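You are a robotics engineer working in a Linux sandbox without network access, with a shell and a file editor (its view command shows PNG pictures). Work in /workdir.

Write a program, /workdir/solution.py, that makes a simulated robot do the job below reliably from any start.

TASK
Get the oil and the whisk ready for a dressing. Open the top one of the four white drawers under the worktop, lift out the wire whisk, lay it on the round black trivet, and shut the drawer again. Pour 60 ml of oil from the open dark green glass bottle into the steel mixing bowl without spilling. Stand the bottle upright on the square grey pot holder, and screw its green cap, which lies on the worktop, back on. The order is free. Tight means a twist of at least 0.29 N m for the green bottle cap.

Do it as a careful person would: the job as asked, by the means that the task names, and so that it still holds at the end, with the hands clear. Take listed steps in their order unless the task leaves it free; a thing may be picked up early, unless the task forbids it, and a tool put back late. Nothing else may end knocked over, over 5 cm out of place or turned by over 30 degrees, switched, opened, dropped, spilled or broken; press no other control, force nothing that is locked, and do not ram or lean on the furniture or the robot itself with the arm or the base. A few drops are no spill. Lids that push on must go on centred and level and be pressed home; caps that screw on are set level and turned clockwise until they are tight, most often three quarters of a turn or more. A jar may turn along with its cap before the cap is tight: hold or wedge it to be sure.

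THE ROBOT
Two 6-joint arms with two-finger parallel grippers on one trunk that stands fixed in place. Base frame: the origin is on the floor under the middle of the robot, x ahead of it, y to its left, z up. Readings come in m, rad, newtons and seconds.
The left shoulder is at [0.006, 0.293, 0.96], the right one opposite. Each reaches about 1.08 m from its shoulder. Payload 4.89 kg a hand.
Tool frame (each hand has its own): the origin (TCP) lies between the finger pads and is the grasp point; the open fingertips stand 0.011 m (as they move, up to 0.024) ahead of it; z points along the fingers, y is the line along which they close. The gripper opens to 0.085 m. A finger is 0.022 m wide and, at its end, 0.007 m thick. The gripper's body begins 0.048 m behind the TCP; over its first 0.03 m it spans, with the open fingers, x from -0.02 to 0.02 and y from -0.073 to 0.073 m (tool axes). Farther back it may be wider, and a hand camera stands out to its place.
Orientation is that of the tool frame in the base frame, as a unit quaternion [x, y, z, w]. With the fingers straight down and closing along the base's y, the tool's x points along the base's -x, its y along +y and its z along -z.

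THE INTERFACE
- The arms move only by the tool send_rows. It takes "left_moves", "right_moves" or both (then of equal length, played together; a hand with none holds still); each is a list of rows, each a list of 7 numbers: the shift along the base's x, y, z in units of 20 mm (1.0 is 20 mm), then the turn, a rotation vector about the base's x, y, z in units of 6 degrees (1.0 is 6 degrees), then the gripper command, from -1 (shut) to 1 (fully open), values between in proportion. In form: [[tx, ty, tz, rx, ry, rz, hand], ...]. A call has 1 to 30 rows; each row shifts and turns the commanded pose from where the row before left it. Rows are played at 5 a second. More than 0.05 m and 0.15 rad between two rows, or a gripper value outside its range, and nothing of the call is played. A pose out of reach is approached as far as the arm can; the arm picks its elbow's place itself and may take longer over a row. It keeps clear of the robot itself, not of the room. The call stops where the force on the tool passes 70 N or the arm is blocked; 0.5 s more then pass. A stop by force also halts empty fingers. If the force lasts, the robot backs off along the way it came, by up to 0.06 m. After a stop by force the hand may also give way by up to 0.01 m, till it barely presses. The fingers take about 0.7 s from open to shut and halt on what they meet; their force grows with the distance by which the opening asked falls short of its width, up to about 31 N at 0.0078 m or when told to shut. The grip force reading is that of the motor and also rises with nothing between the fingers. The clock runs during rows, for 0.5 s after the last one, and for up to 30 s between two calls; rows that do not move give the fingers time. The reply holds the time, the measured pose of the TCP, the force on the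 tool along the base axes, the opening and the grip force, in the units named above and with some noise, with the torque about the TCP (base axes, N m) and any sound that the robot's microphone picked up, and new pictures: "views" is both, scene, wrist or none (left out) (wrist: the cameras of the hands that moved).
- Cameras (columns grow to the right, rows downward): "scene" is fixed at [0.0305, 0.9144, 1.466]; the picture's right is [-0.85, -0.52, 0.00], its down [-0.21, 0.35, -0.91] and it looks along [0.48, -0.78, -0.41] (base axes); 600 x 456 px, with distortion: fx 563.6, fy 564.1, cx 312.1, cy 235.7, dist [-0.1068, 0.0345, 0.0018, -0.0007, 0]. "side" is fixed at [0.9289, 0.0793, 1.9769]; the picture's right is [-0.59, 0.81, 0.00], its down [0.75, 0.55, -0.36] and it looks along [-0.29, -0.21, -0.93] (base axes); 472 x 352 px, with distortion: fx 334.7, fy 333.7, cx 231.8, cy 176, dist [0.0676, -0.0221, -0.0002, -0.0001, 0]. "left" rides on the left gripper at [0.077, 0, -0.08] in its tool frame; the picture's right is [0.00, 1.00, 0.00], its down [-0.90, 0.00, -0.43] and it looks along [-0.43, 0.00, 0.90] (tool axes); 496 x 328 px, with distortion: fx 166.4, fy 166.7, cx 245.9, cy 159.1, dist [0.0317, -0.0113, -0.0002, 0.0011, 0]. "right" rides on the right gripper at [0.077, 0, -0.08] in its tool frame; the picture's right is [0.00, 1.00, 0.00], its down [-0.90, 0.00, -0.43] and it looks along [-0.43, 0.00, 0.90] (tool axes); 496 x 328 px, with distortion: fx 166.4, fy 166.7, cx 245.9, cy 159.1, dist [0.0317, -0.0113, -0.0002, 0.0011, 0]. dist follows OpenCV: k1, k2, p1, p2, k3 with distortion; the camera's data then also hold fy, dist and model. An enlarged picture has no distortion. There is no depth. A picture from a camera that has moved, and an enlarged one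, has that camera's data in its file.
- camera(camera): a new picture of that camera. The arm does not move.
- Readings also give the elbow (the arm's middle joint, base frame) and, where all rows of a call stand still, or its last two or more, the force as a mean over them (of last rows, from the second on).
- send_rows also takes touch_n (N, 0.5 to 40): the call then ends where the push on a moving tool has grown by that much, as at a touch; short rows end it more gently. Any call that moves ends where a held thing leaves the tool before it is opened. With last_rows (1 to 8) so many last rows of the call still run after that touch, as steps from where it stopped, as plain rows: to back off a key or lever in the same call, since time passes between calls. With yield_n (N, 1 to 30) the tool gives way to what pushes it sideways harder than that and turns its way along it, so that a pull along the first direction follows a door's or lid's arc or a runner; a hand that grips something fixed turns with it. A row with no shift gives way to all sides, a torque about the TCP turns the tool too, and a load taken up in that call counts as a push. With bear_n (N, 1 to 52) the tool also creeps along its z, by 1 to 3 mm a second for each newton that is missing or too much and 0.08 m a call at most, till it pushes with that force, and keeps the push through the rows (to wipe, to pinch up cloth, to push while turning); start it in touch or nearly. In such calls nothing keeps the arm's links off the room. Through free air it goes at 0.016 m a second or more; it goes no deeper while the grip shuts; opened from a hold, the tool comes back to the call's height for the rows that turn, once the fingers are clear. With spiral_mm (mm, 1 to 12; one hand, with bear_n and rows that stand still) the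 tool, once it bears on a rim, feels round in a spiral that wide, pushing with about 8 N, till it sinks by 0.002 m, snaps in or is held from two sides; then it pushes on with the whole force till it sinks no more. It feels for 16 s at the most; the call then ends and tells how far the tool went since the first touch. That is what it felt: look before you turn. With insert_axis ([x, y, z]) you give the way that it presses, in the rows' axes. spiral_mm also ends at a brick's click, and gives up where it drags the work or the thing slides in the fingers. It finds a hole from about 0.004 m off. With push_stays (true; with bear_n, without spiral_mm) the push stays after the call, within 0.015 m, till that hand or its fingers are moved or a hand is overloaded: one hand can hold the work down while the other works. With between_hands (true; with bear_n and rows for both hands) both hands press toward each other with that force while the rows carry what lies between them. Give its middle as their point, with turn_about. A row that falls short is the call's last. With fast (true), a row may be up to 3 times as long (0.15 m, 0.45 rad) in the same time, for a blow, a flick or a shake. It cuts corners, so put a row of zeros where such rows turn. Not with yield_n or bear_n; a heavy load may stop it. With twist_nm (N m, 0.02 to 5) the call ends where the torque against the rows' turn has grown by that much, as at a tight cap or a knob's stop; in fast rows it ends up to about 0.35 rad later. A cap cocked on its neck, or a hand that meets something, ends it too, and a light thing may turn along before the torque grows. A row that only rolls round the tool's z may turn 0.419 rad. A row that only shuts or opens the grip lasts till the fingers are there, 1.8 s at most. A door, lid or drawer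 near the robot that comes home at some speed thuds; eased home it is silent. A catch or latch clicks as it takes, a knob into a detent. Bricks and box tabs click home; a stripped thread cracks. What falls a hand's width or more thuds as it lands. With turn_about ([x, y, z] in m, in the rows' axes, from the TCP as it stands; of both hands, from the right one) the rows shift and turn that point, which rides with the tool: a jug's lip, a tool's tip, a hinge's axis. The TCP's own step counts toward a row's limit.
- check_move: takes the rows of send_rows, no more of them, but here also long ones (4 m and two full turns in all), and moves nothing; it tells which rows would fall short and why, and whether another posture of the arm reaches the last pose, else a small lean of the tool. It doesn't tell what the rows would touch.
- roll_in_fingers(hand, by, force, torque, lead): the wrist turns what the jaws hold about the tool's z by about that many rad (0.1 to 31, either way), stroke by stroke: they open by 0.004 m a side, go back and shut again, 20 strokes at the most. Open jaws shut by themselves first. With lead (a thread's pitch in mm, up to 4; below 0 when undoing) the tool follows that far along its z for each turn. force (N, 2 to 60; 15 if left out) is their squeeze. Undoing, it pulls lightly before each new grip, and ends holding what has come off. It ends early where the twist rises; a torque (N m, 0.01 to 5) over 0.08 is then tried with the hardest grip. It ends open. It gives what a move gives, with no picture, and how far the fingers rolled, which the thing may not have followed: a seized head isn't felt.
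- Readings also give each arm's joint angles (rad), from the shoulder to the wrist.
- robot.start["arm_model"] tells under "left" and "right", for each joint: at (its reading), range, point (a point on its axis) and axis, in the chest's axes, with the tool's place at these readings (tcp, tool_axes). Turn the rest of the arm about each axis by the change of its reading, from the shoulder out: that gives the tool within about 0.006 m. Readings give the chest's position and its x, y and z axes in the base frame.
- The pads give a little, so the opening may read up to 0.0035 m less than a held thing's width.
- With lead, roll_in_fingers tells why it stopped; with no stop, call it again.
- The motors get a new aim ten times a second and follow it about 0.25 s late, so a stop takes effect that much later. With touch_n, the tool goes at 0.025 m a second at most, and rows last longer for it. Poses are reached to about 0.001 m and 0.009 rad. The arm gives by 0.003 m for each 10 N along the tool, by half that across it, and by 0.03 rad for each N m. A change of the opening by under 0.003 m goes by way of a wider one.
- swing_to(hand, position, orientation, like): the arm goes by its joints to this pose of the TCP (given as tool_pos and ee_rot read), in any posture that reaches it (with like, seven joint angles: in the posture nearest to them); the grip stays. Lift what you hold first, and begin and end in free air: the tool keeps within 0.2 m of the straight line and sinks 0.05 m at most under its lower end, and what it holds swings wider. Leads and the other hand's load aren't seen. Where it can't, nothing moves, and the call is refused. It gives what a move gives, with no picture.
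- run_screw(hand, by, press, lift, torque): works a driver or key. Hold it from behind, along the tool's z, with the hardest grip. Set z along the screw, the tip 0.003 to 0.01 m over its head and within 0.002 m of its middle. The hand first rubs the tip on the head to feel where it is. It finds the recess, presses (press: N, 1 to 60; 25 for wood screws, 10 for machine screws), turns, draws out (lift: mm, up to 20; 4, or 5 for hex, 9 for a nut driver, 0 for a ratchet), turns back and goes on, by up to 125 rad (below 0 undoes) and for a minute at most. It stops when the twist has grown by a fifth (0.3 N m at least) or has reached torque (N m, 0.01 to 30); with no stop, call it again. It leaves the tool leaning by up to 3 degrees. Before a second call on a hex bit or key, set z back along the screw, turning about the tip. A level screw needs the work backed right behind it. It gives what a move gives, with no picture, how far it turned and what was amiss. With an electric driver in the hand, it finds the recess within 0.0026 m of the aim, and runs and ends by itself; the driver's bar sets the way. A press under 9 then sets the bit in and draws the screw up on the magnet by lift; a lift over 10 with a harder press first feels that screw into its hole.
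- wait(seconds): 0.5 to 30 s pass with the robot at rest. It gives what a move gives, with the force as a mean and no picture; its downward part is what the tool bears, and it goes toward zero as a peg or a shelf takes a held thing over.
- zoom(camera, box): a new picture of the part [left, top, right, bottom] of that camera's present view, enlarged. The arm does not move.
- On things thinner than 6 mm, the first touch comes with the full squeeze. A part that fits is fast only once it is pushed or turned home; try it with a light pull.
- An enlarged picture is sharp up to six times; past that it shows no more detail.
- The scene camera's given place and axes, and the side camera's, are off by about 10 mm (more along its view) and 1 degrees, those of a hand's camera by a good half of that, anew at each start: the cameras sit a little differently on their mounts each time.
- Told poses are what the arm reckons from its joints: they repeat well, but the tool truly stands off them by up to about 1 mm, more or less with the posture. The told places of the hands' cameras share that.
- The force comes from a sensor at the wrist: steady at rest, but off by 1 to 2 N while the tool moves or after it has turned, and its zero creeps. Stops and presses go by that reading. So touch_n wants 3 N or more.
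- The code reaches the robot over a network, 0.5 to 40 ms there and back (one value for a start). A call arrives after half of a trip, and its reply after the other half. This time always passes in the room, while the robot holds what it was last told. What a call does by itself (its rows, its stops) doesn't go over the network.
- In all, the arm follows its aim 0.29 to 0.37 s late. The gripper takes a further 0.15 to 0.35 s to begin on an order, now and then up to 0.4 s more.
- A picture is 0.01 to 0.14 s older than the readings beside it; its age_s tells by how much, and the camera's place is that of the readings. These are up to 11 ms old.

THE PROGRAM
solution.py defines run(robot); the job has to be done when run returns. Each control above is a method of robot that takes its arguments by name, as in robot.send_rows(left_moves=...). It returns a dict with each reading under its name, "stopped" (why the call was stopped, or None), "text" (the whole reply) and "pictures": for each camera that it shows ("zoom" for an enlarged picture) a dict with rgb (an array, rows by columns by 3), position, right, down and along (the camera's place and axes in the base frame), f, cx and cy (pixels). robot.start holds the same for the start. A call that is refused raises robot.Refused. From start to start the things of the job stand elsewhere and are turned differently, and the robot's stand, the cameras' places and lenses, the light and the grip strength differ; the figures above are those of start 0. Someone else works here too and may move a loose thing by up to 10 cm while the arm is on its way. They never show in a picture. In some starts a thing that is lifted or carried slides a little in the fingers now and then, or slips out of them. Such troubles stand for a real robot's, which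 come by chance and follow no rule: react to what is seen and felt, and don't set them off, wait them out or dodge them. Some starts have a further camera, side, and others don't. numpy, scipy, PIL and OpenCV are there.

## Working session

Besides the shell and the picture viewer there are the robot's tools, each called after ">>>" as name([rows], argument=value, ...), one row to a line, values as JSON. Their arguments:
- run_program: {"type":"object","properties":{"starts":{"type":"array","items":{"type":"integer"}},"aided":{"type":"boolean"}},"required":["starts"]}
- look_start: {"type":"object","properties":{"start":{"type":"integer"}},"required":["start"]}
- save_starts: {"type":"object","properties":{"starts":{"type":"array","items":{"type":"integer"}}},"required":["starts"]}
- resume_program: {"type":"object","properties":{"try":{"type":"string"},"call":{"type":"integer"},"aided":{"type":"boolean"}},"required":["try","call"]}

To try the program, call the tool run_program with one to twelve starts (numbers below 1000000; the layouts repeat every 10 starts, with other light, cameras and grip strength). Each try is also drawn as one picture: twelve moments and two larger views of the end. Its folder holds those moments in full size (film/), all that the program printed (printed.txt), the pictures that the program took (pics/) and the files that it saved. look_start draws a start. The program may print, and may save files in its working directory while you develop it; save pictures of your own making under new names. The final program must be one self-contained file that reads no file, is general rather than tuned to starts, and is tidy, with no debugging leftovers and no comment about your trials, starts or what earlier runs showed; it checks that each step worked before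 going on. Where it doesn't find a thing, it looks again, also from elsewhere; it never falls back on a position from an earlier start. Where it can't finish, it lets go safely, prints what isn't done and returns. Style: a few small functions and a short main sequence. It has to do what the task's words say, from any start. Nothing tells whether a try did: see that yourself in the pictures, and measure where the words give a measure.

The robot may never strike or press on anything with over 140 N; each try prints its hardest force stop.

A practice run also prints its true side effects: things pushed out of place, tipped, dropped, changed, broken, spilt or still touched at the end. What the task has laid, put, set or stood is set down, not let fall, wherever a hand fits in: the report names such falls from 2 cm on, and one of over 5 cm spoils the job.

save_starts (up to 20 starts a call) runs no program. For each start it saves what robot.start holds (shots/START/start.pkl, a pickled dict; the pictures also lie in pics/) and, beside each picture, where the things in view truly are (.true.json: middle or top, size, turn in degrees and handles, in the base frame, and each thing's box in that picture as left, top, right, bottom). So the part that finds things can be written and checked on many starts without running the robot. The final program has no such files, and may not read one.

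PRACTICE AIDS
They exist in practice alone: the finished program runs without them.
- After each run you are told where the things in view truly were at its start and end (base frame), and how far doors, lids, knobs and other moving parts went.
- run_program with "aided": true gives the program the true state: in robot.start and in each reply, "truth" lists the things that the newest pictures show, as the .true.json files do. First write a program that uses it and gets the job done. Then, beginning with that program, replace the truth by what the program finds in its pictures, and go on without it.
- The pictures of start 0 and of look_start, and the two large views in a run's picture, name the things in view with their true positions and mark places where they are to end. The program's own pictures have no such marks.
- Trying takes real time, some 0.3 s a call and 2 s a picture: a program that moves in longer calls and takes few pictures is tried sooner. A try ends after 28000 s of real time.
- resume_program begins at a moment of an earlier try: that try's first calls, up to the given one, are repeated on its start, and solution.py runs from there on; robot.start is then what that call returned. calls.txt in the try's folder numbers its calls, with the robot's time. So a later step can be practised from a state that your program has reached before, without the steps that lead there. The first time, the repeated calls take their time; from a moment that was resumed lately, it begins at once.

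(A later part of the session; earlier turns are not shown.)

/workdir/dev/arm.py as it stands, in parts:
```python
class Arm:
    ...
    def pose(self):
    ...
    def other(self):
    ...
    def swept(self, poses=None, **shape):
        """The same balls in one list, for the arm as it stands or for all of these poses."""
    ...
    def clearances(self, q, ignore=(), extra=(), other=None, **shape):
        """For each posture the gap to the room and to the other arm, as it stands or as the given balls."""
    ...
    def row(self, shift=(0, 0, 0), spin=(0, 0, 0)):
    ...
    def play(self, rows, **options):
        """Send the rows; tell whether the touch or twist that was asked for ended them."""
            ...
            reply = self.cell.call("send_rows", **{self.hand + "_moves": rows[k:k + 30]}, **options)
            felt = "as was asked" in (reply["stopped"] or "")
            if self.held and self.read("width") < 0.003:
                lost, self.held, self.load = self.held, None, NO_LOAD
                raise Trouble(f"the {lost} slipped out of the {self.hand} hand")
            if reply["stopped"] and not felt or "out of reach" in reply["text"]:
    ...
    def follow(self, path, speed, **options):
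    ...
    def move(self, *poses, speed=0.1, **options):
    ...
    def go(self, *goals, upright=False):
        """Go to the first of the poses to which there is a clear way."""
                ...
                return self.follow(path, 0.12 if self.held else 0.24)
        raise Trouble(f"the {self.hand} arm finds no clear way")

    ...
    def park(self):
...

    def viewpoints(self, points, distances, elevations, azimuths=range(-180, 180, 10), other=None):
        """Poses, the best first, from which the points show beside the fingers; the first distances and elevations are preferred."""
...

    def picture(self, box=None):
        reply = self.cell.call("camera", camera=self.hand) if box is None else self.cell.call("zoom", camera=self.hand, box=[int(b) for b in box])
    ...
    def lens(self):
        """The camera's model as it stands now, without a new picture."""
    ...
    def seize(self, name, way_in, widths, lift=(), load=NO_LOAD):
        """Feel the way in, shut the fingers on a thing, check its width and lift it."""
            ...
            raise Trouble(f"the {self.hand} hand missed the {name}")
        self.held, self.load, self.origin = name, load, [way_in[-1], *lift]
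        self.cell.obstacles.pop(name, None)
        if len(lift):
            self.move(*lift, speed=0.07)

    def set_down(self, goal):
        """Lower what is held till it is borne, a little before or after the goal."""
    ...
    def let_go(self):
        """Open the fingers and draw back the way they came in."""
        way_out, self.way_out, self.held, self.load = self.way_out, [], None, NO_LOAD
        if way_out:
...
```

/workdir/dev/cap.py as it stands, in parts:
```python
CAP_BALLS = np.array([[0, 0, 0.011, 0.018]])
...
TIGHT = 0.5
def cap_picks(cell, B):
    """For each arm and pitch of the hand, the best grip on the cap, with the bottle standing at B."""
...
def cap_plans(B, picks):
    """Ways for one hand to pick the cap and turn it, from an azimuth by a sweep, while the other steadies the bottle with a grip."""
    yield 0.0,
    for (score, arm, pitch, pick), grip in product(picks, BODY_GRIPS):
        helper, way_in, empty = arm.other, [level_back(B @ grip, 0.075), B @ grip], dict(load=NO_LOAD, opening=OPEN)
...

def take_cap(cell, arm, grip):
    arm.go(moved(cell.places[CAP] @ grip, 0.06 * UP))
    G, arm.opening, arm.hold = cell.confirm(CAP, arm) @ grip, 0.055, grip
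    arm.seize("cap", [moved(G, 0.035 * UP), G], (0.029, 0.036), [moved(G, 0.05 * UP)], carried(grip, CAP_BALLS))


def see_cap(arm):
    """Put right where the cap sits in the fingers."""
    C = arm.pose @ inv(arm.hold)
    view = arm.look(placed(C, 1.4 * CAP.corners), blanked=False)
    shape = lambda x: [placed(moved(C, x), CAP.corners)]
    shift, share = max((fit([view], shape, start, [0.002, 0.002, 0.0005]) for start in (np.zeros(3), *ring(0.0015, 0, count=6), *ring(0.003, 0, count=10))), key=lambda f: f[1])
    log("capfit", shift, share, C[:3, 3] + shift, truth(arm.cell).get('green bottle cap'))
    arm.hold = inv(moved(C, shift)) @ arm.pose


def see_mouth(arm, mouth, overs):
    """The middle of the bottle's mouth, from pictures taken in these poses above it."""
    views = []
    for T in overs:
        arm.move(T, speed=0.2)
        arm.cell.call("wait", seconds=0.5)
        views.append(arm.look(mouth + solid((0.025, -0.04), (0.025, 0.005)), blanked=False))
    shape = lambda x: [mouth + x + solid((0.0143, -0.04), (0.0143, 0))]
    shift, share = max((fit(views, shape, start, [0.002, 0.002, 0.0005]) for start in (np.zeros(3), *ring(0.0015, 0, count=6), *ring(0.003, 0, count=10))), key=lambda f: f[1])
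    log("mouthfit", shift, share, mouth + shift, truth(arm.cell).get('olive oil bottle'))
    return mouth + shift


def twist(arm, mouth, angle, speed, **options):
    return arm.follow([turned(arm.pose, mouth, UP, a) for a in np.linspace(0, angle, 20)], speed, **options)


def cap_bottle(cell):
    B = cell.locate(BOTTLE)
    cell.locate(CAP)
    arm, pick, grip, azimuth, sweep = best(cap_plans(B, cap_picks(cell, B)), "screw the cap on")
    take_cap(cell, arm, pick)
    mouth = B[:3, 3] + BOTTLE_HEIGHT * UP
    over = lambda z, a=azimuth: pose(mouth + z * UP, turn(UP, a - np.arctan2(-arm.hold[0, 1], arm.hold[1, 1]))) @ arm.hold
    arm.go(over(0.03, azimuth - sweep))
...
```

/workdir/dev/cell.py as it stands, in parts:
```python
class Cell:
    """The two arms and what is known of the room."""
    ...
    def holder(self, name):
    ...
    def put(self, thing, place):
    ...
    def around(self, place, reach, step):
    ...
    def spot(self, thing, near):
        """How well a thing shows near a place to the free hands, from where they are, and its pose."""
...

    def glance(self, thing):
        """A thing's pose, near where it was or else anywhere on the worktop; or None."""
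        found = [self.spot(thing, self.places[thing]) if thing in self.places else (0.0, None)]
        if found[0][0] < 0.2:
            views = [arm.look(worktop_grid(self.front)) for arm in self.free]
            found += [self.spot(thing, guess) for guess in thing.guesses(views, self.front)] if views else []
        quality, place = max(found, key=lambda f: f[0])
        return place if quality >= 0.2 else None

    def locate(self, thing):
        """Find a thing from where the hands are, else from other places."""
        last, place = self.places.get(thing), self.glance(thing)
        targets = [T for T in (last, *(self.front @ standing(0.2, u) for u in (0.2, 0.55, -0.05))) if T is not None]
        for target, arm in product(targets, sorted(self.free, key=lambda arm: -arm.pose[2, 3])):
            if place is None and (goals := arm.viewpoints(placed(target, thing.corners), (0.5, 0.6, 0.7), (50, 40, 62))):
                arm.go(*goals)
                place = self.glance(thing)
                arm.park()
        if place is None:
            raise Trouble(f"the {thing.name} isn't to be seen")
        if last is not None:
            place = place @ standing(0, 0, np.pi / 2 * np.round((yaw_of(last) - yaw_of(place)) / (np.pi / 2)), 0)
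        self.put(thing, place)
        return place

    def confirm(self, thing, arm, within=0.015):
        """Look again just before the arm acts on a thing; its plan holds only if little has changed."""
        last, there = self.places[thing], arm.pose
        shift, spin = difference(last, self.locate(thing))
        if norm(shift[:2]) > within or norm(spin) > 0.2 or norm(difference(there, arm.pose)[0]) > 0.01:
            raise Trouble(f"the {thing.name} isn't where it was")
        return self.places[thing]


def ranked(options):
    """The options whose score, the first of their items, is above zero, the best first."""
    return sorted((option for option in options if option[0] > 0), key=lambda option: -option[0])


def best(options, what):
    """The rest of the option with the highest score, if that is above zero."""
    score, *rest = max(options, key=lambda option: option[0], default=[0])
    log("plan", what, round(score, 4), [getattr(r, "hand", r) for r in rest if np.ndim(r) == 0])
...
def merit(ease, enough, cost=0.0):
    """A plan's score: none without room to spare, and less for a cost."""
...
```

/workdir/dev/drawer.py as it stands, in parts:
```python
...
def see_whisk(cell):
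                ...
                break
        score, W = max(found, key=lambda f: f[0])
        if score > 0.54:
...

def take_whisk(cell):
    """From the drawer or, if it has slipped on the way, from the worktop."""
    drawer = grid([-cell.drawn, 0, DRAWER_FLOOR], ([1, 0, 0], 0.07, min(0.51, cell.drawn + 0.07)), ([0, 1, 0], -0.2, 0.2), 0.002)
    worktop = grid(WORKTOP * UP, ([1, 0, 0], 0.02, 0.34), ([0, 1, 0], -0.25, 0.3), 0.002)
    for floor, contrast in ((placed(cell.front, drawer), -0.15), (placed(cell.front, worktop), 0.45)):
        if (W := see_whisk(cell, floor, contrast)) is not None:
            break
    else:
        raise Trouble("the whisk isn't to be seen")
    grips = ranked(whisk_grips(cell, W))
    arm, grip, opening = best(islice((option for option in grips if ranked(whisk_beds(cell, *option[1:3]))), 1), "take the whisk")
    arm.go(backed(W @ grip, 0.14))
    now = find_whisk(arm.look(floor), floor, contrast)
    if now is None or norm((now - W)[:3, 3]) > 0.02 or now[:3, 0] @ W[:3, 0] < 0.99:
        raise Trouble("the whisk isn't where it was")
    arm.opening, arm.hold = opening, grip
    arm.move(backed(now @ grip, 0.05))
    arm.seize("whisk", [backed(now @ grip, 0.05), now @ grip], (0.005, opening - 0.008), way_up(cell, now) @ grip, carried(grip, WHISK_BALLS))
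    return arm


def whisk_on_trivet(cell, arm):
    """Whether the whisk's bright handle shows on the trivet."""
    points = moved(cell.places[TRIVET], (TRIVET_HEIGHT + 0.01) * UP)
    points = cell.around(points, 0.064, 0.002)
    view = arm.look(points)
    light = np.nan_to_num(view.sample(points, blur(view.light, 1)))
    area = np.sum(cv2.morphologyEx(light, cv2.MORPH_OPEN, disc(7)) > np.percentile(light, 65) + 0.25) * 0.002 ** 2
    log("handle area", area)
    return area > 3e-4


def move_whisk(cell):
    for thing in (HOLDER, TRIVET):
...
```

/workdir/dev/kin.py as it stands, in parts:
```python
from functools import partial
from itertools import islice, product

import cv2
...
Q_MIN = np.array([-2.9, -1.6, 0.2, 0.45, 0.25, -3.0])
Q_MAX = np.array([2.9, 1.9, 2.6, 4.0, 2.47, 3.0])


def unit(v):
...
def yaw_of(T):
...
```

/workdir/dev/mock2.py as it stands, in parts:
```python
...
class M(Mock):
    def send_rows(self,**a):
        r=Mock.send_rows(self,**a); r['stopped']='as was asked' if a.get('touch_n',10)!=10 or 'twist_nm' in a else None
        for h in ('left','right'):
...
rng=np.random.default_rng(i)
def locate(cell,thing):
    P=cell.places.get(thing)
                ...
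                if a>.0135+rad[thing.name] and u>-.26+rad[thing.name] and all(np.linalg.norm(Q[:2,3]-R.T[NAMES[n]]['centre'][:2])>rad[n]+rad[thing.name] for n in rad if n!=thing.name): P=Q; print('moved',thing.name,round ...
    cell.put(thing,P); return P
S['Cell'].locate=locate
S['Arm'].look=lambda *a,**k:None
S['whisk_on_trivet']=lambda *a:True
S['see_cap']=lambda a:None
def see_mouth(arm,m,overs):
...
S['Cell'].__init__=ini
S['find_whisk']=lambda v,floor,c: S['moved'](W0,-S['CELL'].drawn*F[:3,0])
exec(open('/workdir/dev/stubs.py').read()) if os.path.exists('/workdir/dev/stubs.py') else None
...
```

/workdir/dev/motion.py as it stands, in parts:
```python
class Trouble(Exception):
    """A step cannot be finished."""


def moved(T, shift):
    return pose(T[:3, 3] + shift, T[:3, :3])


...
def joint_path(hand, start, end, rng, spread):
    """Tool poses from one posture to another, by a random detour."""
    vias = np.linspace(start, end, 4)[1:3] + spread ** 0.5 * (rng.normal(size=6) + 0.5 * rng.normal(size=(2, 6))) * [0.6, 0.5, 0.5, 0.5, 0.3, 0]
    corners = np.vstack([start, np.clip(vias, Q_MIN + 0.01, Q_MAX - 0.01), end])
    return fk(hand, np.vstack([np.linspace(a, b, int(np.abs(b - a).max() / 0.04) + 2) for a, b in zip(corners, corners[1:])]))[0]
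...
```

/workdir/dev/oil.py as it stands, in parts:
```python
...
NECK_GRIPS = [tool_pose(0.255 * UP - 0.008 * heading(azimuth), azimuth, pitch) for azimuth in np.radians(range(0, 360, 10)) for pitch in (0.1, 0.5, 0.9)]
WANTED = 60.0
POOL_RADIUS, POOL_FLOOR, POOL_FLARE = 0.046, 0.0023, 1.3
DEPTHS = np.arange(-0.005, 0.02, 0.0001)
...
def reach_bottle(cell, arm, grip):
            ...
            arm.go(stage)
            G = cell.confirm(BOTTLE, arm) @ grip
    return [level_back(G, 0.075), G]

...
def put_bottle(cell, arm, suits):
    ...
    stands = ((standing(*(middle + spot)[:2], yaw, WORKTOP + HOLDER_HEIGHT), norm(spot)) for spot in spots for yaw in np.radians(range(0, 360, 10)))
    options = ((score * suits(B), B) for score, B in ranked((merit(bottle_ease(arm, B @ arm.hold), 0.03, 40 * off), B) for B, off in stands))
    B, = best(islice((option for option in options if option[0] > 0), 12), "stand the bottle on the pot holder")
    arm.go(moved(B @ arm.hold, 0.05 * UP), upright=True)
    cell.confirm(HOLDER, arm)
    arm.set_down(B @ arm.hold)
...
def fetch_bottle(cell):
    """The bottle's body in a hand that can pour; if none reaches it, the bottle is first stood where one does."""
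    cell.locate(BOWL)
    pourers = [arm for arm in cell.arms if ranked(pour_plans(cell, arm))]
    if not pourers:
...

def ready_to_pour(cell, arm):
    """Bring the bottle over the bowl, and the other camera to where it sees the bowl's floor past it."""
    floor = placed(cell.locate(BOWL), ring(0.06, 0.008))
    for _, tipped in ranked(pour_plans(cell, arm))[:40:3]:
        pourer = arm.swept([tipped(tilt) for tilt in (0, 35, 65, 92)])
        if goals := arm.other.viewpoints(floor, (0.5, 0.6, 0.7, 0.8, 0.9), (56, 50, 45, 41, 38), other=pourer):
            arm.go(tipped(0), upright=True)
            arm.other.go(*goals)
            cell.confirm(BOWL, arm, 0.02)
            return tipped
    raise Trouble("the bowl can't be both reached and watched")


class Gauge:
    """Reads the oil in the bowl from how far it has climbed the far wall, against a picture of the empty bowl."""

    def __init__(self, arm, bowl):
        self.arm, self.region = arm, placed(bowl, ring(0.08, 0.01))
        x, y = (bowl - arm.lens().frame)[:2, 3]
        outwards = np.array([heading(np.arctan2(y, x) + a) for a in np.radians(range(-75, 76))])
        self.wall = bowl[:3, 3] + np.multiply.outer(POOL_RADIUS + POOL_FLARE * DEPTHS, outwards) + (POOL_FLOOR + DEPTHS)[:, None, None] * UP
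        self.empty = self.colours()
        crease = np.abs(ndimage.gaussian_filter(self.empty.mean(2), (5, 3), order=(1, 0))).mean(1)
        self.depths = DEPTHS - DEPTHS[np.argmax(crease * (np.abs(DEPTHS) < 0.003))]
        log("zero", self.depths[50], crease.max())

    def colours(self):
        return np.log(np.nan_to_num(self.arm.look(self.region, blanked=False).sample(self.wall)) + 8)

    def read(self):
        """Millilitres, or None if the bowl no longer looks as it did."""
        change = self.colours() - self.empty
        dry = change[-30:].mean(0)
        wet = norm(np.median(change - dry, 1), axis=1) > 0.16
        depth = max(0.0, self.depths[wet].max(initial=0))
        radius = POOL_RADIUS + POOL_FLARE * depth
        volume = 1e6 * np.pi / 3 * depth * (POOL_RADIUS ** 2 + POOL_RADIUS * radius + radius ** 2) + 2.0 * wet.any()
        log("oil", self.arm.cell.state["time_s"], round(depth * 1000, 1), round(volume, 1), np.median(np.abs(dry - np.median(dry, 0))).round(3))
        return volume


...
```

```bash
cd /workdir/dev && for r in 33 34 35 37 42; do echo == $r; grep "^oil\|^tilt" ../runs/011_start$r/log.txt | awk '$1=="oil"{t=$2;d=$3;v=$4;m=$5; if(p=="oil"||v>0||0) s=1; o=sprintf("%.1fs %s %s(%s)",t,d,v,m); if(p=="oil") printf "%s | ", o} $1=="tilt"&&$2>88{printf "%s @%s | ", o,$2} {p=$1}' | cut -c1-900; echo; done
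```

```text
== 33
166.4s 0.0 0.0(0.011) @89.0 | 167.2s 0.0 0.0(0.013) @90.0 | 168.1s 0.0 0.0(0.008) @91.0 | 169.0s 1.2 10.3(0.011) @92.0 | 169.8s 4.6 36.7(0.014) @91.0 | 172.1s 6.8 56.4(0.009) | 173.1s 6.9 57.4(0.009) | 174.2s 6.9 57.4(0.01) | 175.2s 6.9 57.4(0.011) | 176.2s 6.9 57.4(0.01) | 177.3s 6.9 57.4(0.011) | 178.3s 6.9 57.4(0.009) | 

== 34
164.7s 0.0 0.0(0.022) @89.0 | 165.7s 0.0 0.0(0.024) @90.0 | 166.6s 1.6 13.1(0.008) @91.0 | 167.5s 3.4 26.8(0.014) @90.0 | 168.4s 3.9 30.9(0.021) @89.0 | 169.3s 4.5 35.9(0.024) @88.93 | 170.3s 4.8 38.4(0.022) @88.69 | 171.2s 4.8 38.4(0.022) @88.91 | 172.1s 4.8 38.4(0.018) @89.41 | 173.1s 4.7 37.6(0.023) @89.91 | 174.0s 5.4 43.7(0.027) @90.41 | 174.9s 6.4 52.7(0.007) @90.0 | 178.0s 8.1 69.1(0.006) | 179.1s 8.0 68.1(0.01) | 180.1s 8.0 68.1(0.011) | 181.2s 8.0 68.1(0.012) | 182.2s 8.0 68.1(0.01) | 183.3s 8.1 69.1(0.01) | 184.3s 8.0 68.1(0.013) | 

== 35
149.2s 0.0 0.0(0.051) @89.0 | 150.1s 0.0 0.0(0.059) @90.0 | 151.0s 0.0 0.0(0.059) @91.0 | 151.8s 2.9 22.9(0.062) @92.0 | 153.9s 5.7 46.3(0.029) | 154.9s 5.7 46.3(0.046) | 156.0s 5.8 47.2(0.047) | 157.0s 0.5 5.4(0.052) | 158.1s 5.8 47.2(0.046) | 159.1s 5.8 47.2(0.045) | 160.2s 5.8 47.2(0.044) | 

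== 37
162.5s 0.0 0.0(0.008) @89.0 | 163.4s 0.0 0.0(0.012) @90.0 | 164.4s 0.8 7.4(0.03) @91.0 | 165.3s 3.0 23.7(0.024) @90.48 | 166.2s 4.4 35.0(0.025) @89.48 | 167.2s 4.6 36.7(0.008) @88.48 | 168.1s 4.7 37.6(0.007) @88.83 | 169.0s 4.7 37.6(0.008) @89.29 | 170.0s 4.7 37.6(0.027) @89.79 | 170.9s 4.7 37.6(0.011) @90.29 | 171.8s 5.0 40.2(0.03) @90.79 | 172.8s 6.2 50.9(0.025) @90.96 | 174.9s 8.2 70.1(0.015) | 176.0s 8.3 71.1(0.013) | 177.1s 8.2 70.1(0.015) | 178.2s 8.3 71.1(0.006) | 179.2s 8.3 71.1(0.013) | 180.3s 8.3 71.1(0.014) | 181.4s 8.3 71.1(0.016) | 

== 42
205.2s 0.0 0.0(0.018) @89.0 | 206.1s 0.0 0.0(0.028) @90.0 | 206.9s 0.0 2.0(0.017) @91.0 | 207.8s 2.3 18.3(0.037) @91.22 | 208.7s 4.7 37.6(0.023) @90.22 | 210.9s 6.6 54.6(0.033) | 212.0s 6.6 54.6(0.034) | 213.1s 6.6 54.6(0.015) | 214.2s 6.6 54.6(0.031) | 215.2s 6.6 54.6(0.022) | 216.3s 6.6 54.6(0.033) | 217.4s 6.6 54.6(0.015) | 
```

```bash
cd /workdir/dev && cat > t3.py <<'E'
from lib import *
for run in ['011_start33','011_start34','011_start35','011_start37','011_start42']:
    O=oils(run); k=[i for i,(n,x) in enumerate(O) if len(x)>3 and x[2]>0][0]; mounts(run)
    c=call(run,O[0][0]); v=V(run,c); b=np.array(TR([c])['steel mixing bowl']['centre']); b[2]=.87; d=v.eye-b
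    out=np.array([heading(np.arctan2(-d[1],-d[0])+a) for a in np.radians(range(-45,46))])
    P=b+np.multiply.outer([.036,.039,.042],out)+.0023*UP
    col=lambda v: np.log(v.sample(P)+8)
    e=col(v); print(run,round(norm(d),2),round(np.degrees(np.arcsin(d[2]/norm(d)))),[k for k in pic(c) if k!='rgb'])
    print('  ',*[(lambda x:f"{x[1]:.2f}/{x[1]-x[2]:.2f}")(np.median((col(V(run,call(run,n)))-e).reshape(-1,3),0)) for n,_ in O[k-1:]][:17])
a,b=call('011_start33',O[0][0]-1),None
cs=calls('011_start33')[:8]; print([c['state']['time_s'] for c in cs]); print(cs[1]['state']['text'][:400])
E
python3 t3.py
```

```text
011_start33 0.51 50 ['position', 'right', 'down', 'along', 'f', 'cx', 'cy', 'age_s']
   -0.01/0.01 -0.13/0.32 -0.19/0.43 -0.20/0.47 -0.25/0.20 -0.22/0.20 -0.20/0.20 -0.21/0.20 -0.23/0.20 -0.26/0.20 -0.27/0.20
011_start34 0.51 45 ['position', 'right', 'down', 'along', 'f', 'cx', 'cy', 'age_s']
   0.07/0.00 -0.03/0.28 -0.03/0.33 -0.11/0.37 -0.14/0.37 -0.02/0.36 -0.11/0.36 -0.10/0.36 -0.15/0.37 -0.06/0.40 -0.12/0.41 0.03/0.19 -0.09/0.19 -0.07/0.19 -0.05/0.19 -0.02/0.19 -0.11/0.20
011_start35 0.5 39 ['position', 'right', 'down', 'along', 'f', 'cx', 'cy', 'age_s']
   0.11/0.18 0.17/0.23 0.12/0.27 0.12/0.12 0.05/0.11 0.11/0.11 0.19/0.11 0.10/0.11 0.09/0.11 0.10/0.11
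011_start37 0.51 46 ['position', 'right', 'down', 'along', 'f', 'cx', 'cy', 'age_s']
   0.01/0.00 -0.05/0.25 -0.00/0.32 0.00/0.34 -0.08/0.35 -0.07/0.37 -0.07/0.36 -0.01/0.35 -0.07/0.36 0.01/0.38 -0.07/0.38 -0.07/0.41 0.02/0.20 -0.04/0.20 -0.01/0.20 -0.08/0.20 -0.08/0.20
011_start42 0.5 50 ['position', 'right', 'down', 'along', 'f', 'cx', 'cy', 'age_s']
   0.07/-0.00 0.08/0.20 0.15/0.27 0.04/0.30 0.06/0.30 0.08/0.14 0.05/0.14 -0.02/0.13 0.04/0.14 0.03/0.13 0.05/0.13 0.00/0.13
[3.1, 3.1, 3.1, 6.6, 6.6, 6.6, 6.6, 6.6]
1.93 times; it has an f, cx and cy of its own
```

```bash
cd /workdir/dev && cp -r . ../tmp/dev_backup_1 && python3 - <<'E'
import re
def sub(f,a,b):
    s=open(f).read(); assert s.count(a)==1,(f,a,s.count(a)); open(f,'w').write(s.replace(a,b))
def cut(f,a,b,new):
    s=open(f).read(); i=s.index(a); j=s.index(b,i) if b else len(s); open(f,'w').write(s[:i]+new+s[j:])

sub('motion.py','''by a random detour."""
    vias = np.linspace(start, end, 4)[1:3] + spread ** 0.5 * (rng.normal(size=6) + 0.5 * rng.normal(size=(2, 6))) * [0.6, 0.5, 0.5, 0.5, 0.3, 0]
''','''by a random detour that is the same on the way back."""
    detour = spread ** 0.5 * (rng.normal(size=6) + 0.5 * rng.normal(size=(2, 6))) * [0.6, 0.5, 0.5, 0.5, 0.3, 0]
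    vias = np.linspace(start, end, 4)[1:3] + (detour if start[0] < end[0] else detour[::-1])
''')
open('fit.py','a').write('''

def find_circles(view, near, circles, reach):
    """The centre, within reach of the given one, that lays the points of level circles on the picture's edges, and how well."""
    image, across = blur(np.sqrt(view.rgb), 1), norm(near - view.eye) / view.focal[0] * 1.5 * unit(circles * [1, 1, 0])
    for reach, step in ((reach, 0.0005), (np.minimum(reach, 0.0012), 0.00015)):
        centres = near + np.array(list(product(*(np.arange(-r, r + 1e-9, step) for r in reach))))
        inner, outer = (view.sample(centres[:, None] + circles + side * across, image) for side in (-1, 1))
        scores = np.nan_to_num(np.tanh(norm(outer - inner, axis=2))).mean(1)
        near = centres[scores.argmax()]
    return near, scores.max()
''')

# arm
sub('arm.py','felt = "as was asked" in (reply["stopped"] or "")','felt = "asked" in (reply["stopped"] or "")')
sub('arm.py','''                lost, self.held, self.load = self.held, None, NO_LOAD
''','''                lost, self.held, self.load, self.origin, self.way_out = self.held, None, NO_LOAD, [], []
''')
sub('arm.py','''name, load, [way_in[-1], *lift]
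        self.cell.obstacles.pop(name, None)
        if len(lift):
''','''name, load
        self.cell.obstacles.pop(name, None)
        if len(lift):
            self.origin = [way_in[-1], *lift]
''')
sub('arm.py','self.held, self.load, self.origin = name, load\n','self.held, self.load = name, load\n')
sub('arm.py','way_out, self.way_out, self.held, self.load = self.way_out, [], None, NO_LOAD','way_out, self.held, self.load, self.origin, self.way_out = self.way_out, None, NO_LOAD, [], []')
open('arm.py','a').write('''
    def put_back(self):
        """Return what is carried to where it was taken."""
        if self.origin:
            self.go(self.origin[-1], upright=True)
            self.move(*self.origin[:0:-1], speed=0.07)
            self.set_down(self.origin[0])
        self.let_go()
        self.park()
''')
cut('arm.py','    def viewpoints(','    def picture(','''    def viewpoints(self, points, distances, elevations, azimuths=range(-180, 180, 10), other=None, screens=None):
        """Poses, the best first, from which the points show past the other arm; the first distances and elevations are preferred."""
        target, goals, costs, screens = np.mean(points, 0), [], [], screens or self.other.swept()
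        for (i, distance), (j, elevation), azimuth in product(enumerate(distances), enumerate(np.radians(elevations)), np.radians(azimuths)):
            T, sight = tool_pose([0, 0, 0], azimuth, elevation + 0.14), tool_pose([0, 0, 0], azimuth, elevation)[:3, 2]
            hidden = behind(target - distance * sight, points, *screens).mean()
            for roll in np.radians([0, -40, 40, -80, 80]):
                goals.append(turned(moved(T, target - distance * sight - T[:3, :3] @ CAMERA), target, sight, roll))
                costs.append(0.6 * (i + j) + 10 * hidden if hidden < 0.35 else np.nan)
        q = ik(self.hand, goals)
        costs = costs + norm((q - self.joints) * [1, 1, 0.7, 0.5, 0.5, 0.4], axis=1)
        order = np.argsort(costs)[:np.isfinite(costs).sum()]
        return list(islice((goals[k] for k in order if self.clearances(q[k], other=other) > 0.03), 6))

''')

# cell
cut('cell.py','    def glance(','def ranked(','''    def glance(self, thing):
        """A thing's pose, near where it was or else anywhere it may have got to; or None."""
        last = self.places.get(thing)
        found = [(0.2, None) if last is None else max((0.12, None), self.spot(thing, last), key=first)]
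        if (last is None or found[0][0] < 0.25) and self.free:
            guesses = thing.guesses([arm.look(worktop_grid(self.front)) for arm in self.free], self.front)
            others = [self.spot(thing, guess) for guess in guesses if thing.name not in self.obstacles or norm((guess - last)[:2, 3]) < 0.25]
            found += [other for other in others if other[0] > 0.2]
        return max(found, key=first)[1]

    def seek(self, thing, scouts):
        """Look for a thing from where the hands are, else send the scouts to other places; tell whether it showed."""
        last, place = self.places.get(thing), self.glance(thing)
        targets = [last] if thing.name in self.obstacles else [self.front @ standing(0.2, u) for u in (0.2, 0.55, -0.05)]
        for elevations, target, arm in product(((50, 40), (65, 75)), targets, scouts):
            if place is None and (goals := arm.viewpoints(placed(target, thing.corners), (0.5, 0.6, 0.7), elevations)):
                with suppress(NoWay):
                    arm.go(*goals)
                place = self.glance(thing)
                arm.park()
        if place is not None:
            turns = 0 if last is None else np.round((yaw_of(last) - yaw_of(place)) / thing.symmetry)
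            self.put(thing, place @ standing(0, 0, turns * thing.symmetry, 0))
        return place is not None

    def locate(self, thing):
        if not self.seek(thing, self.free):
            raise Trouble(f"the {thing.name} isn't to be seen")
        return self.places[thing]

    def confirm(self, thing, scouts=(), within=0.015):
        """Look again just before acting on a thing, as the plan holds only if little has changed; tell whether it showed."""
        last, seen = self.places[thing], self.seek(thing, scouts)
        shift, spin = difference(last, self.places[thing])
        if norm(shift[:2]) > within or thing is BOTTLE and norm(spin) > 0.3:
            raise Trouble(f"the {thing.name} isn't where it was")
        return seen


''')
sub('cell.py','key=lambda option: -option[0])','key=first, reverse=True)')
sub('cell.py','key=lambda option: option[0], default','key=first, default')
sub('kin.py','from functools import partial\nfrom itertools import islice, product\n','from contextlib import suppress\nfrom functools import partial\nfrom itertools import islice, product\nfrom operator import itemgetter\n')
sub('kin.py','Q_MAX = np.array([2.9, 1.9, 2.6, 4.0, 2.47, 3.0])\n','Q_MAX = np.array([2.9, 1.9, 2.6, 4.0, 2.47, 3.0])\nscore_of = itemgetter(0)\n')
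sub('kin.py','''    """A step cannot be finished."""
''','''    """A step cannot be finished."""


class NoWay(Trouble):
    """An arm finds no clear way."""
''')
sub('arm.py','raise Trouble(f"the {self.hand} arm finds no clear way")','raise NoWay(f"the {self.hand} arm finds no clear way")')

# drawer
cut('drawer.py','def take_whisk(',None,'''def take_whisk(cell):
    W = see_whisk(cell)
    grips = ranked(whisk_grips(cell, W))
    arm, grip, opening = best(islice((option for option in grips if ranked(whisk_beds(cell, *option[1:3]))), 1), "take the whisk")
    arm.go(backed(W @ grip, 0.14))
    arm.opening, arm.hold = opening, grip
    arm.move(backed(W @ grip, 0.05))
    arm.seize("whisk", [backed(W @ grip, 0.05), W @ grip], (0.005, opening - 0.008), way_up(cell, W) @ grip, carried(grip, WHISK_BALLS))
    return arm


def whisk_on_trivet(cell):
    """Whether the middle of the whisk shows well inside the trivet's edge."""
    top = moved(cell.places[TRIVET], TRIVET_HEIGHT * UP)
    floor = cell.around(top, 0.2, FINE)
    found = (find_whisk(arm.look(floor), cell.front, floor) for arm in cell.free)
    return any(score > 0.35 and norm((W - top)[:2, 3]) < 0.06 for score, W in found)


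def move_whisk(cell):
    for thing in (HOLDER, TRIVET):
        cell.seek(thing, cell.free)
    arm = cell.holder("whisk") or take_whisk(cell)
    W, = best(whisk_beds(cell, arm, arm.hold), "lay the whisk on the trivet")
    arm.go(moved(W @ arm.hold, 0.04 * UP), upright=True)
    cell.confirm(TRIVET, cell.free, 0.025)
    arm.set_down(W @ arm.hold)
    arm.let_go()
    cell.obstacles["whisk"] = [block(W, [-0.145, -0.03, 0], [0.145, 0.03, 0.025]), block(W, [0.03, -0.03, 0], [0.145, 0.03, 0.055])]
    arm.park()
    if not whisk_on_trivet(cell):
        raise Trouble("the whisk doesn't show on the trivet")
''')

# oil
sub('oil.py','''            G = cell.confirm(BOTTLE, arm) @ grip
    return [level_back(G, 0.075), G]''','''            cell.confirm(BOTTLE)
    return [level_back(cell.places[BOTTLE] @ grip, distance) for distance in (0.075, 0)]''')
cut('oil.py','    options = ((score * suits(B), B)','    arm.go(moved(B @ arm.hold','''    stands = ranked((merit(bottle_ease(arm, B @ arm.hold), 0.03, 40 * off), B) for B, off in stands)
    suited = filter(score_of, ((score * max(0, suits(B)), B) for score, B in stands))
    B, = best(list(islice(suited, 12)) or stands, "stand the bottle on the pot holder")
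''')
sub('oil.py','cell.confirm(HOLDER, arm)','cell.confirm(HOLDER, cell.free)')
sub('oil.py','''    cell.locate(BOWL)
    pourers''','''    cell.seek(BOWL, cell.free)
    pourers''')
cut('oil.py','def ready_to_pour(',None,'''def ready_to_pour(cell, arm):
    """Bring the bottle over the bowl, and the other camera to where it sees the bowl's floor past it."""
    cell.seek(BOWL, ())
    points, plans = placed(cell.places[BOWL], solid((0.055, 0.008), (0.11, 0.105, 0, 12))), ranked(pour_plans(cell, arm))
    for elevations, (_, tipped) in product(((56, 50, 62), (46, 43)), plans[::len(plans) // 20 + 1]):
        sweep, pouring = arm.swept([tipped(tilt) for tilt in (0, 35, 65, 92)]), arm.swept([tipped(POISED), tipped(92)])
        if goals := arm.other.viewpoints(points, (0.5, 0.6, 0.7, 0.8, 0.4), elevations, other=sweep, screens=pouring):
            with suppress(NoWay):
                arm.go(tipped(0), upright=True)
                arm.other.go(*goals)
                d = arm.other.lens().eye - cell.places[BOWL][:3, 3]; log("plan watch", round(_, 4), round(norm(d), 2), round(np.degrees(np.arcsin(d[2] / norm(d)))), behind(arm.other.lens().eye, points, *pouring).mean().round(2))
                cell.confirm(BOWL, within=0.02)
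                return tipped
    raise Trouble("the bowl can't be both reached and watched")


class Gauge:
    """Reads the oil in the bowl from how far it has climbed the wall, against a picture of the empty bowl."""

    def __init__(self, arm, bowl):
        self.arm, self.region, self.yellowest = arm, placed(bowl, ring(0.085, 0.01)), 0.0
        view, floor = self.look(), ring(POOL_RADIUS, POOL_FLOOR, count=240)
        eye = view.eye - bowl[:3, 3]
        at_rim = floor + (eye - floor) * (0.105 - POOL_FLOOR) / (eye[2] - POOL_FLOOR)
        floor = floor[(norm(at_rim[:, :2], axis=1) < 0.102) & ~behind(view.eye, bowl[:3, 3] + floor * [1.2, 1.2, 1], *arm.screens())]
        middle, clarity = find_circles(view, bowl[:3, 3], floor, (0.007, 0.007, 0)) if len(floor) > 30 else (None, 0)
        log("zero", len(floor), clarity, middle - bowl[:3, 3] if clarity else None)
        if clarity < 0.2:
            raise Trouble("the bowl's floor doesn't show")
        self.wall = middle + floor + DEPTHS[:, None, None] * (POOL_FLARE * unit(floor * [1, 1, 0]) + UP)
        self.empty = np.log(view.sample(self.wall) + 8)

    def look(self):
        return self.arm.look(self.region, blanked=False)

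    def read(self):
        """Millilitres. While oil runs in, the pool is yellower and its clear edge doesn't show."""
        change = np.nan_to_num(np.log(self.look().sample(self.wall) + 8) - self.empty)
        dry = change[-30:].mean(0)
        profile = np.median(change - dry, 1)
        wet, yellow = norm(profile, axis=1) > 0.16, np.mean(profile[:30, 1] - profile[:30, 2])
        self.yellowest = max(self.yellowest, yellow)
        depth = DEPTHS[wet].max(initial=0) + 0.0016 * (yellow > 0.7 * self.yellowest) if yellow > 0.07 else 0.0
        radius = POOL_RADIUS + POOL_FLARE * depth
        volume = 1e6 * np.pi / 3 * depth * (POOL_RADIUS ** 2 + POOL_RADIUS * radius + radius ** 2)
        log("oil", self.arm.cell.state["time_s"], round(depth * 1000, 1), round(volume, 1), np.median(np.abs(dry - np.median(dry, 0))).round(3), round(yellow, 2))
        return volume


def trickle(cell, arm, tipped, gauge):
    """Tip the bottle by small steps, keeping the flow thin, till the bowl is about to hold what is wanted; then tip it back."""
    tilt, flow = POISED, 0.0
    while cell.poured + 0.9 * flow < WANTED and tilt < 104:
        step, before, then = np.clip(0.08 * (5 - flow), -0.6, 0.4), cell.poured, cell.state["time_s"]
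        arm.play([arm.row(*difference(tipped(tilt), tipped(tilt + step)))])
        tilt, cell.poured = tilt + step, gauge.read()
        flow = (cell.poured - before) / (cell.state["time_s"] - then)
        log("tilt", round(tilt, 2), round(flow, 1))
    back = [tipped(angle) for angle in np.linspace(tilt, POISED, int((tilt - POISED) / 6) + 2)]
    arm.play([arm.row(*difference(A, B)) for A, B in zip(back, back[1:])])
    cell.call("wait", seconds=3)
    cell.poured = np.median([gauge.read() for _ in range(3)])


def pour_oil(cell):
    if not cell.poured:
        arm = fetch_bottle(cell)
        tipped = ready_to_pour(cell, arm)
        way = [tipped(tilt) for tilt in np.linspace(0, POISED, 11)]
        arm.move(*way)
        try:
            if not cell.confirm(BOWL, within=0.02):
                raise Trouble("the bowl is hidden")
            gauge = Gauge(arm.other, cell.places[BOWL])
            trickle(cell, arm, tipped, gauge)
            if 0 < cell.poured < WANTED - 7:
                trickle(cell, arm, tipped, gauge)
        finally:
            arm.move(*way[::-1])
        arm.other.park()
    if abs(cell.poured - WANTED) > 9:
        raise Trouble(f"the bowl shows about {cell.poured:.0f} ml")


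def off_holder(cell):
    return norm((cell.places[HOLDER] - cell.locate(BOTTLE))[:2, 3]) > 0.042


def stand_bottle(cell):
    """On the pot holder, turned so that it can be held and capped there."""
    if cell.holder("bottle") or off_holder(cell):
        cell.seek(CAP, ())
        picks = cap_picks(cell, moved(cell.places[HOLDER], HOLDER_HEIGHT * UP))
        put_bottle(cell, cell.holder("bottle") or take_bottle(cell, cell.arms, BODY_GRIPS), lambda B: max(map(score_of, cap_plans(B, picks)), default=0))
        if off_holder(cell):
            raise Trouble("the bottle doesn't stand on the pot holder")
''')
sub('oil.py','WANTED = 60.0\n','WANTED, POISED = 60.0, 80.0\n')

# cap
sub('cap.py','    yield 0.0,\n','')
cut('cap.py','def take_cap(',None,'''def take_cap(cell, arm, grip):
    arm.go(moved(cell.places[CAP] @ grip, 0.06 * UP))
    cell.confirm(CAP)
    G, arm.opening, arm.hold = cell.places[CAP] @ grip, 0.055, grip
    arm.seize("cap", [moved(G, 0.035 * UP), G], (0.029, 0.036), [moved(G, 0.05 * UP)], carried(grip, CAP_BALLS))


def see_cap_and_mouth(cell, arm):
    """The middles of the held cap's lower edge and of the bottle's mouth below it."""
    cell.call("wait", seconds=0.5)
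    cap, mouth = (arm.pose @ inv(arm.hold))[:3, 3], cell.places[BOTTLE][:3, 3] + BOTTLE_HEIGHT * UP
    close_up = lambda point: arm.look(point + solid((0.028, -0.005), (0.028, 0.025)), blanked=False)
    c0, m0 = cap, mouth
    cap, cap_fit = find_circles(close_up(cap), cap, solid((0.0163, 0), (0.016, 0.0217)), (0.008, 0.008, 0.005))
    mouth, mouth_fit = find_circles(close_up(mouth), mouth, solid((0.0136, 0), (0.0106, 0)), (0.012, 0.012, 0))
    log("capfit", cap_fit, cap - c0, cap, "mouth", mouth_fit, mouth - m0, mouth)
    if min(cap_fit, mouth_fit) < 0.45:
        raise Trouble("the cap and the bottle's mouth don't show clearly")
    return cap, mouth


def seat_cap(cell, arm):
    """Lower the cap over the neck, feeling round for it if it bears on the rim; give a point on its axis."""
    cap, mouth = see_cap_and_mouth(cell, arm)
    on_rim, in_hand = moved(arm.pose, mouth - cap), placed(inv(arm.pose), cap)
    for height in (0.01, 0.006):
        arm.move(moved(on_rim, height * UP), speed=0.04)
    arm.move(moved(on_rim, -0.02 * UP), speed=0.008, touch_n=4)
    sunk = lambda: (on_rim - arm.pose)[2, 3]
    log("sunk", sunk())
    if sunk() < 0.01:
        cell.call("send_rows", **{arm.hand + "_moves": [arm.row()] * 5}, bear_n=8, spiral_mm=4, insert_axis=[0, 0, -1])
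        log("sunk", sunk(), (arm.pose - on_rim)[:2, 3])
    if sunk() < 0.01:
        arm.move(moved(on_rim, 0.035 * UP), speed=0.04)
        raise Trouble("the cap doesn't go over the neck")
    arm.origin = []
    return placed(arm.pose, in_hand)


def screw_cap(arm, axis, sweep):
    """Turn the cap clockwise, stroke by stroke, till the twist stops it in two strokes running."""
    seat, total, stops = arm.pose, 0.0, 0
    helix = lambda a, b: [moved(turned(seat, axis, UP, -angle), -0.0007 * angle * UP) for angle in np.linspace(a, b, 12)]
    while total < 4 * np.pi:
        for start in np.arange(0, sweep - 0.1, np.pi / 6):
            if stopped := arm.follow(helix(start, start + np.pi / 6), 0.04 if stops else 0.1, twist_nm=TIGHT):
                break
        angle = -difference(seat, arm.pose)[1][2]
        total, stops = total + angle, stops + 1 if stopped and (not stops or angle < 0.3) else int(stopped)
        log("stroke", angle, total, stops)
        if stops == 2:
            return total
        arm.grip(0.05)
        arm.move(*helix(angle, 0), speed=0.24)
        arm.grip(0)
    raise Trouble("the cap doesn't tighten")


def cap_bottle(cell):
    B = cell.locate(BOTTLE)
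    cell.locate(CAP)
    arm, pick, grip, azimuth, sweep = best(cap_plans(B, cap_picks(cell, B)), "screw the cap on")
    take_cap(cell, arm, pick)
    arm.go(pose(B[:3, 3] + (BOTTLE_HEIGHT + 0.035) * UP, turn(UP, azimuth - np.arctan2(-pick[0, 1], pick[1, 1]))) @ pick)
    arm.other.seize("bottle", reach_bottle(cell, arm.other, grip), (0.064, 0.073))
    axis = seat_cap(cell, arm)
    total = screw_cap(arm, axis, sweep)
    for hand in (arm, arm.other):
        hand.let_go()
        hand.look(axis + solid((0.04, -0.04), (0.04, 0.04)), blanked=False)
    log(truth(cell).get('green bottle cap'), truth(cell).get('olive oil bottle'))
    cell.put(BOTTLE, cell.places[BOTTLE])
    for hand in (arm, arm.other):
        hand.park()
    if total < 2.5:
        raise Trouble("the cap stuck early")
''')
for f in 'cell mount things drawer survey fit'.split():
    s=open(f+'.py').read().replace('key=first','key=score_of').replace('key=lambda f: f[0]','key=score_of'); open(f+'.py','w').write(s)
open('main0.py','w').write('''

def recover(cell, keep):
    """Let go of what stands by itself, put back what is carried unless it is to be kept, and take the hands clear."""
    for action, arm in product((Arm.let_go, Arm.put_back), sorted(cell.arms, key=lambda arm: len(arm.origin))):
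        if not arm.origin or action is Arm.put_back and arm.held not in keep:
            with suppress(Trouble, cell.robot.Refused):
                action(arm)


def attempt(cell, step, times=5):
    for left in reversed(range(times)):
        try:
            log("=====", step.__name__)
            step(cell)
            return True
        except (Trouble, cell.robot.Refused) as trouble:
            log("TROUBLE", trouble)
            print(f"{step.__name__}: {trouble}")
            recover(cell, ("whisk", "bottle") if left else ())
    return False


def run(robot):
    cell = Cell(robot)
    seen = attempt(cell, survey, 2)
    done = {"whisk on the trivet": seen and attempt(cell, open_drawer) and attempt(cell, move_whisk),
            "drawer shut": not cell.drawn or attempt(cell, shut_drawer),
            "60 ml of oil in the bowl": seen and attempt(cell, pour_oil),
            "bottle on the pot holder": seen and attempt(cell, stand_bottle),
            "cap screwed tight": seen and attempt(cell, cap_bottle)}
    print("Not done: " + ", ".join(goal for goal in done if not done[goal]) if not all(done.values()) else "Done.")
''')
s=open('mock2.py').read()
s=s.replace("def locate(cell,thing):","def locate(cell,thing,scouts):").replace("cell.put(thing,P); return P","cell.put(thing,P); return True").replace("S['Cell'].locate=locate","S['Cell'].seek=locate")
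i=s.index("S['see_cap']"); j=s.index("class Gauge")
s=s[:i]+"S['see_cap_and_mouth']=lambda cell,arm:((arm.pose@np.linalg.inv(arm.hold))[:3,3],cell.places[S['BOTTLE']][:3,3]+[0,0,.292])\n"+s[j:]
s=s.replace("lambda v,floor,c: S['moved'](W0,-S['CELL'].drawn*F[:3,0])","lambda v,F_,floor: (.8,S['moved'](W0,-S['CELL'].drawn*F[:3,0])) if floor[0,0,2]<.8 else (0,None)")
s=s.replace("r['stopped']='as was asked' if a.get('touch_n',10)!=10 or 'twist_nm' in a else None","self.tw=getattr(self,'tw',0)+('twist_nm' in a); r['stopped']='as was asked' if a.get('touch_n',10)!=10 or 'twist_nm' in a and self.tw>9 else None")
s=s.replace("        r=Mock.send_rows(self,**a);","        if 'twist_nm' in a and getattr(self,'tw',0)>8: a={k:v[:2] if 'moves' in k else v for k,v in a.items()}\n        r=Mock.send_rows(self,**a);")
open('mock2.py','w').write(s)
E
./mk && time ./mocks 0 9 && ./plans 0 1 2 3 4 5 6 7 8 9 | grep -o "^[0-9]*:\|watch[^|]*" | paste - -
```

```text
    step(cell)|  File "/workdir/solution.py", line 948, in open_drawer|    slide_drawer(cell, out)|  File "/workdir/solution.py", line 921, in slide_drawer|    arm, A, B, arm.opening = best(drawer_plans(cell, start, end), "move the drawer")|  File "/workdir/solution.py", line 839, in best|    score, *rest = max(options, key=first, default=[0])|NameError: name 'first' is not defined. Did you mean: 'list'?|
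    step(cell)|  File "/workdir/solution.py", line 948, in open_drawer|    slide_drawer(cell, out)|  File "/workdir/solution.py", line 921, in slide_drawer|    arm, A, B, arm.opening = best(drawer_plans(cell, start, end), "move the drawer")|  File "/workdir/solution.py", line 839, in best|    score, *rest = max(options, key=first, default=[0])|NameError: name 'first' is not defined. Did you mean: 'list'?|
    step(cell)|  File "/workdir/solution.py", line 948, in open_drawer|    slide_drawer(cell, out)|  File "/workdir/solution.py", line 921, in slide_drawer|    arm, A, B, arm.opening = best(drawer_plans(cell, start, end), "move the drawer")|  File "/workdir/solution.py", line 839, in best|    score, *rest = max(options, key=first, default=[0])|NameError: name 'first' is not defined. Did you mean: 'list'?|
    step(cell)|  File "/workdir/solution.py", line 948, in open_drawer|    slide_drawer(cell, out)|  File "/workdir/solution.py", line 921, in slide_drawer|    arm, A, B, arm.opening = best(drawer_plans(cell, start, end), "move the drawer")|  File "/workdir/solution.py", line 839, in best|    score, *rest = max(options, key=first, default=[0])|NameError: name 'first' is not defined. Did you mean: 'list'?|
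    step(cell)|  File "/workdir/solution.py", line 948, in open_drawer|    slide_drawer(cell, out)|  File "/workdir/solution.py", line 921, in slide_drawer|    arm, A, B, arm.opening = best(drawer_plans(cell, start, end), "move the drawer")|  File "/workdir/solution.py", line 839, in best|    score, *rest = max(options, key=first, default=[0])|NameError: name 'first' is not defined. Did you mean: 'list'?|
    step(cell)|  File "/workdir/solution.py", line 948, in open_drawer|    slide_drawer(cell, out)|  File "/workdir/solution.py", line 921, in slide_drawer|    arm, A, B, arm.opening = best(drawer_plans(cell, start, end), "move the drawer")|  File "/workdir/solution.py", line 839, in best|    score, *rest = max(options, key=first, default=[0])|NameError: name 'first' is not defined. Did you mean: 'list'?|
    step(cell)|  File "/workdir/solution.py", line 948, in open_drawer|    slide_drawer(cell, out)|  File "/workdir/solution.py", line 921, in slide_drawer|    arm, A, B, arm.opening = best(drawer_plans(cell, start, end), "move the drawer")|  File "/workdir/solution.py", line 839, in best|    score, *rest = max(options, key=first, default=[0])|NameError: name 'first' is not defined. Did you mean: 'list'?|
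    step(cell)|  File "/workdir/solution.py", line 948, in open_drawer|    slide_drawer(cell, out)|  File "/workdir/solution.py", line 921, in slide_drawer|    arm, A, B, arm.opening = best(drawer_plans(cell, start, end), "move the drawer")|  File "/workdir/solution.py", line 839, in best|    score, *rest = max(options, key=first, default=[0])|NameError: name 'first' is not defined. Did you mean: 'list'?|
    step(cell)|  File "/workdir/solution.py", line 948, in open_drawer|    slide_drawer(cell, out)|  File "/workdir/solution.py", line 921, in slide_drawer|    arm, A, B, arm.opening = best(drawer_plans(cell, start, end), "move the drawer")|  File "/workdir/solution.py", line 839, in best|    score, *rest = max(options, key=first, default=[0])|NameError: name 'first' is not defined. Did you mean: 'list'?|
    step(cell)|  File "/workdir/solution.py", line 948, in open_drawer|    slide_drawer(cell, out)|  File "/workdir/solution.py", line 921, in slide_drawer|    arm, A, B, arm.opening = best(drawer_plans(cell, start, end), "move the drawer")|  File "/workdir/solution.py", line 839, in best|    score, *rest = max(options, key=first, default=[0])|NameError: name 'first' is not defined. Did you mean: 'list'?|
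0:	1:
2:	3:
4:	5:
6:	7:
8:	9:Traceback (most recent call last):
  File "<stdin>", line 112, in <module>
  File "<stdin>", line 3, in sub
AssertionError: ('kin.py', '    """A step cannot be finished."""\n', 0)

real	0m3.468s
user	0m6.255s
sys	0m0.444s
```

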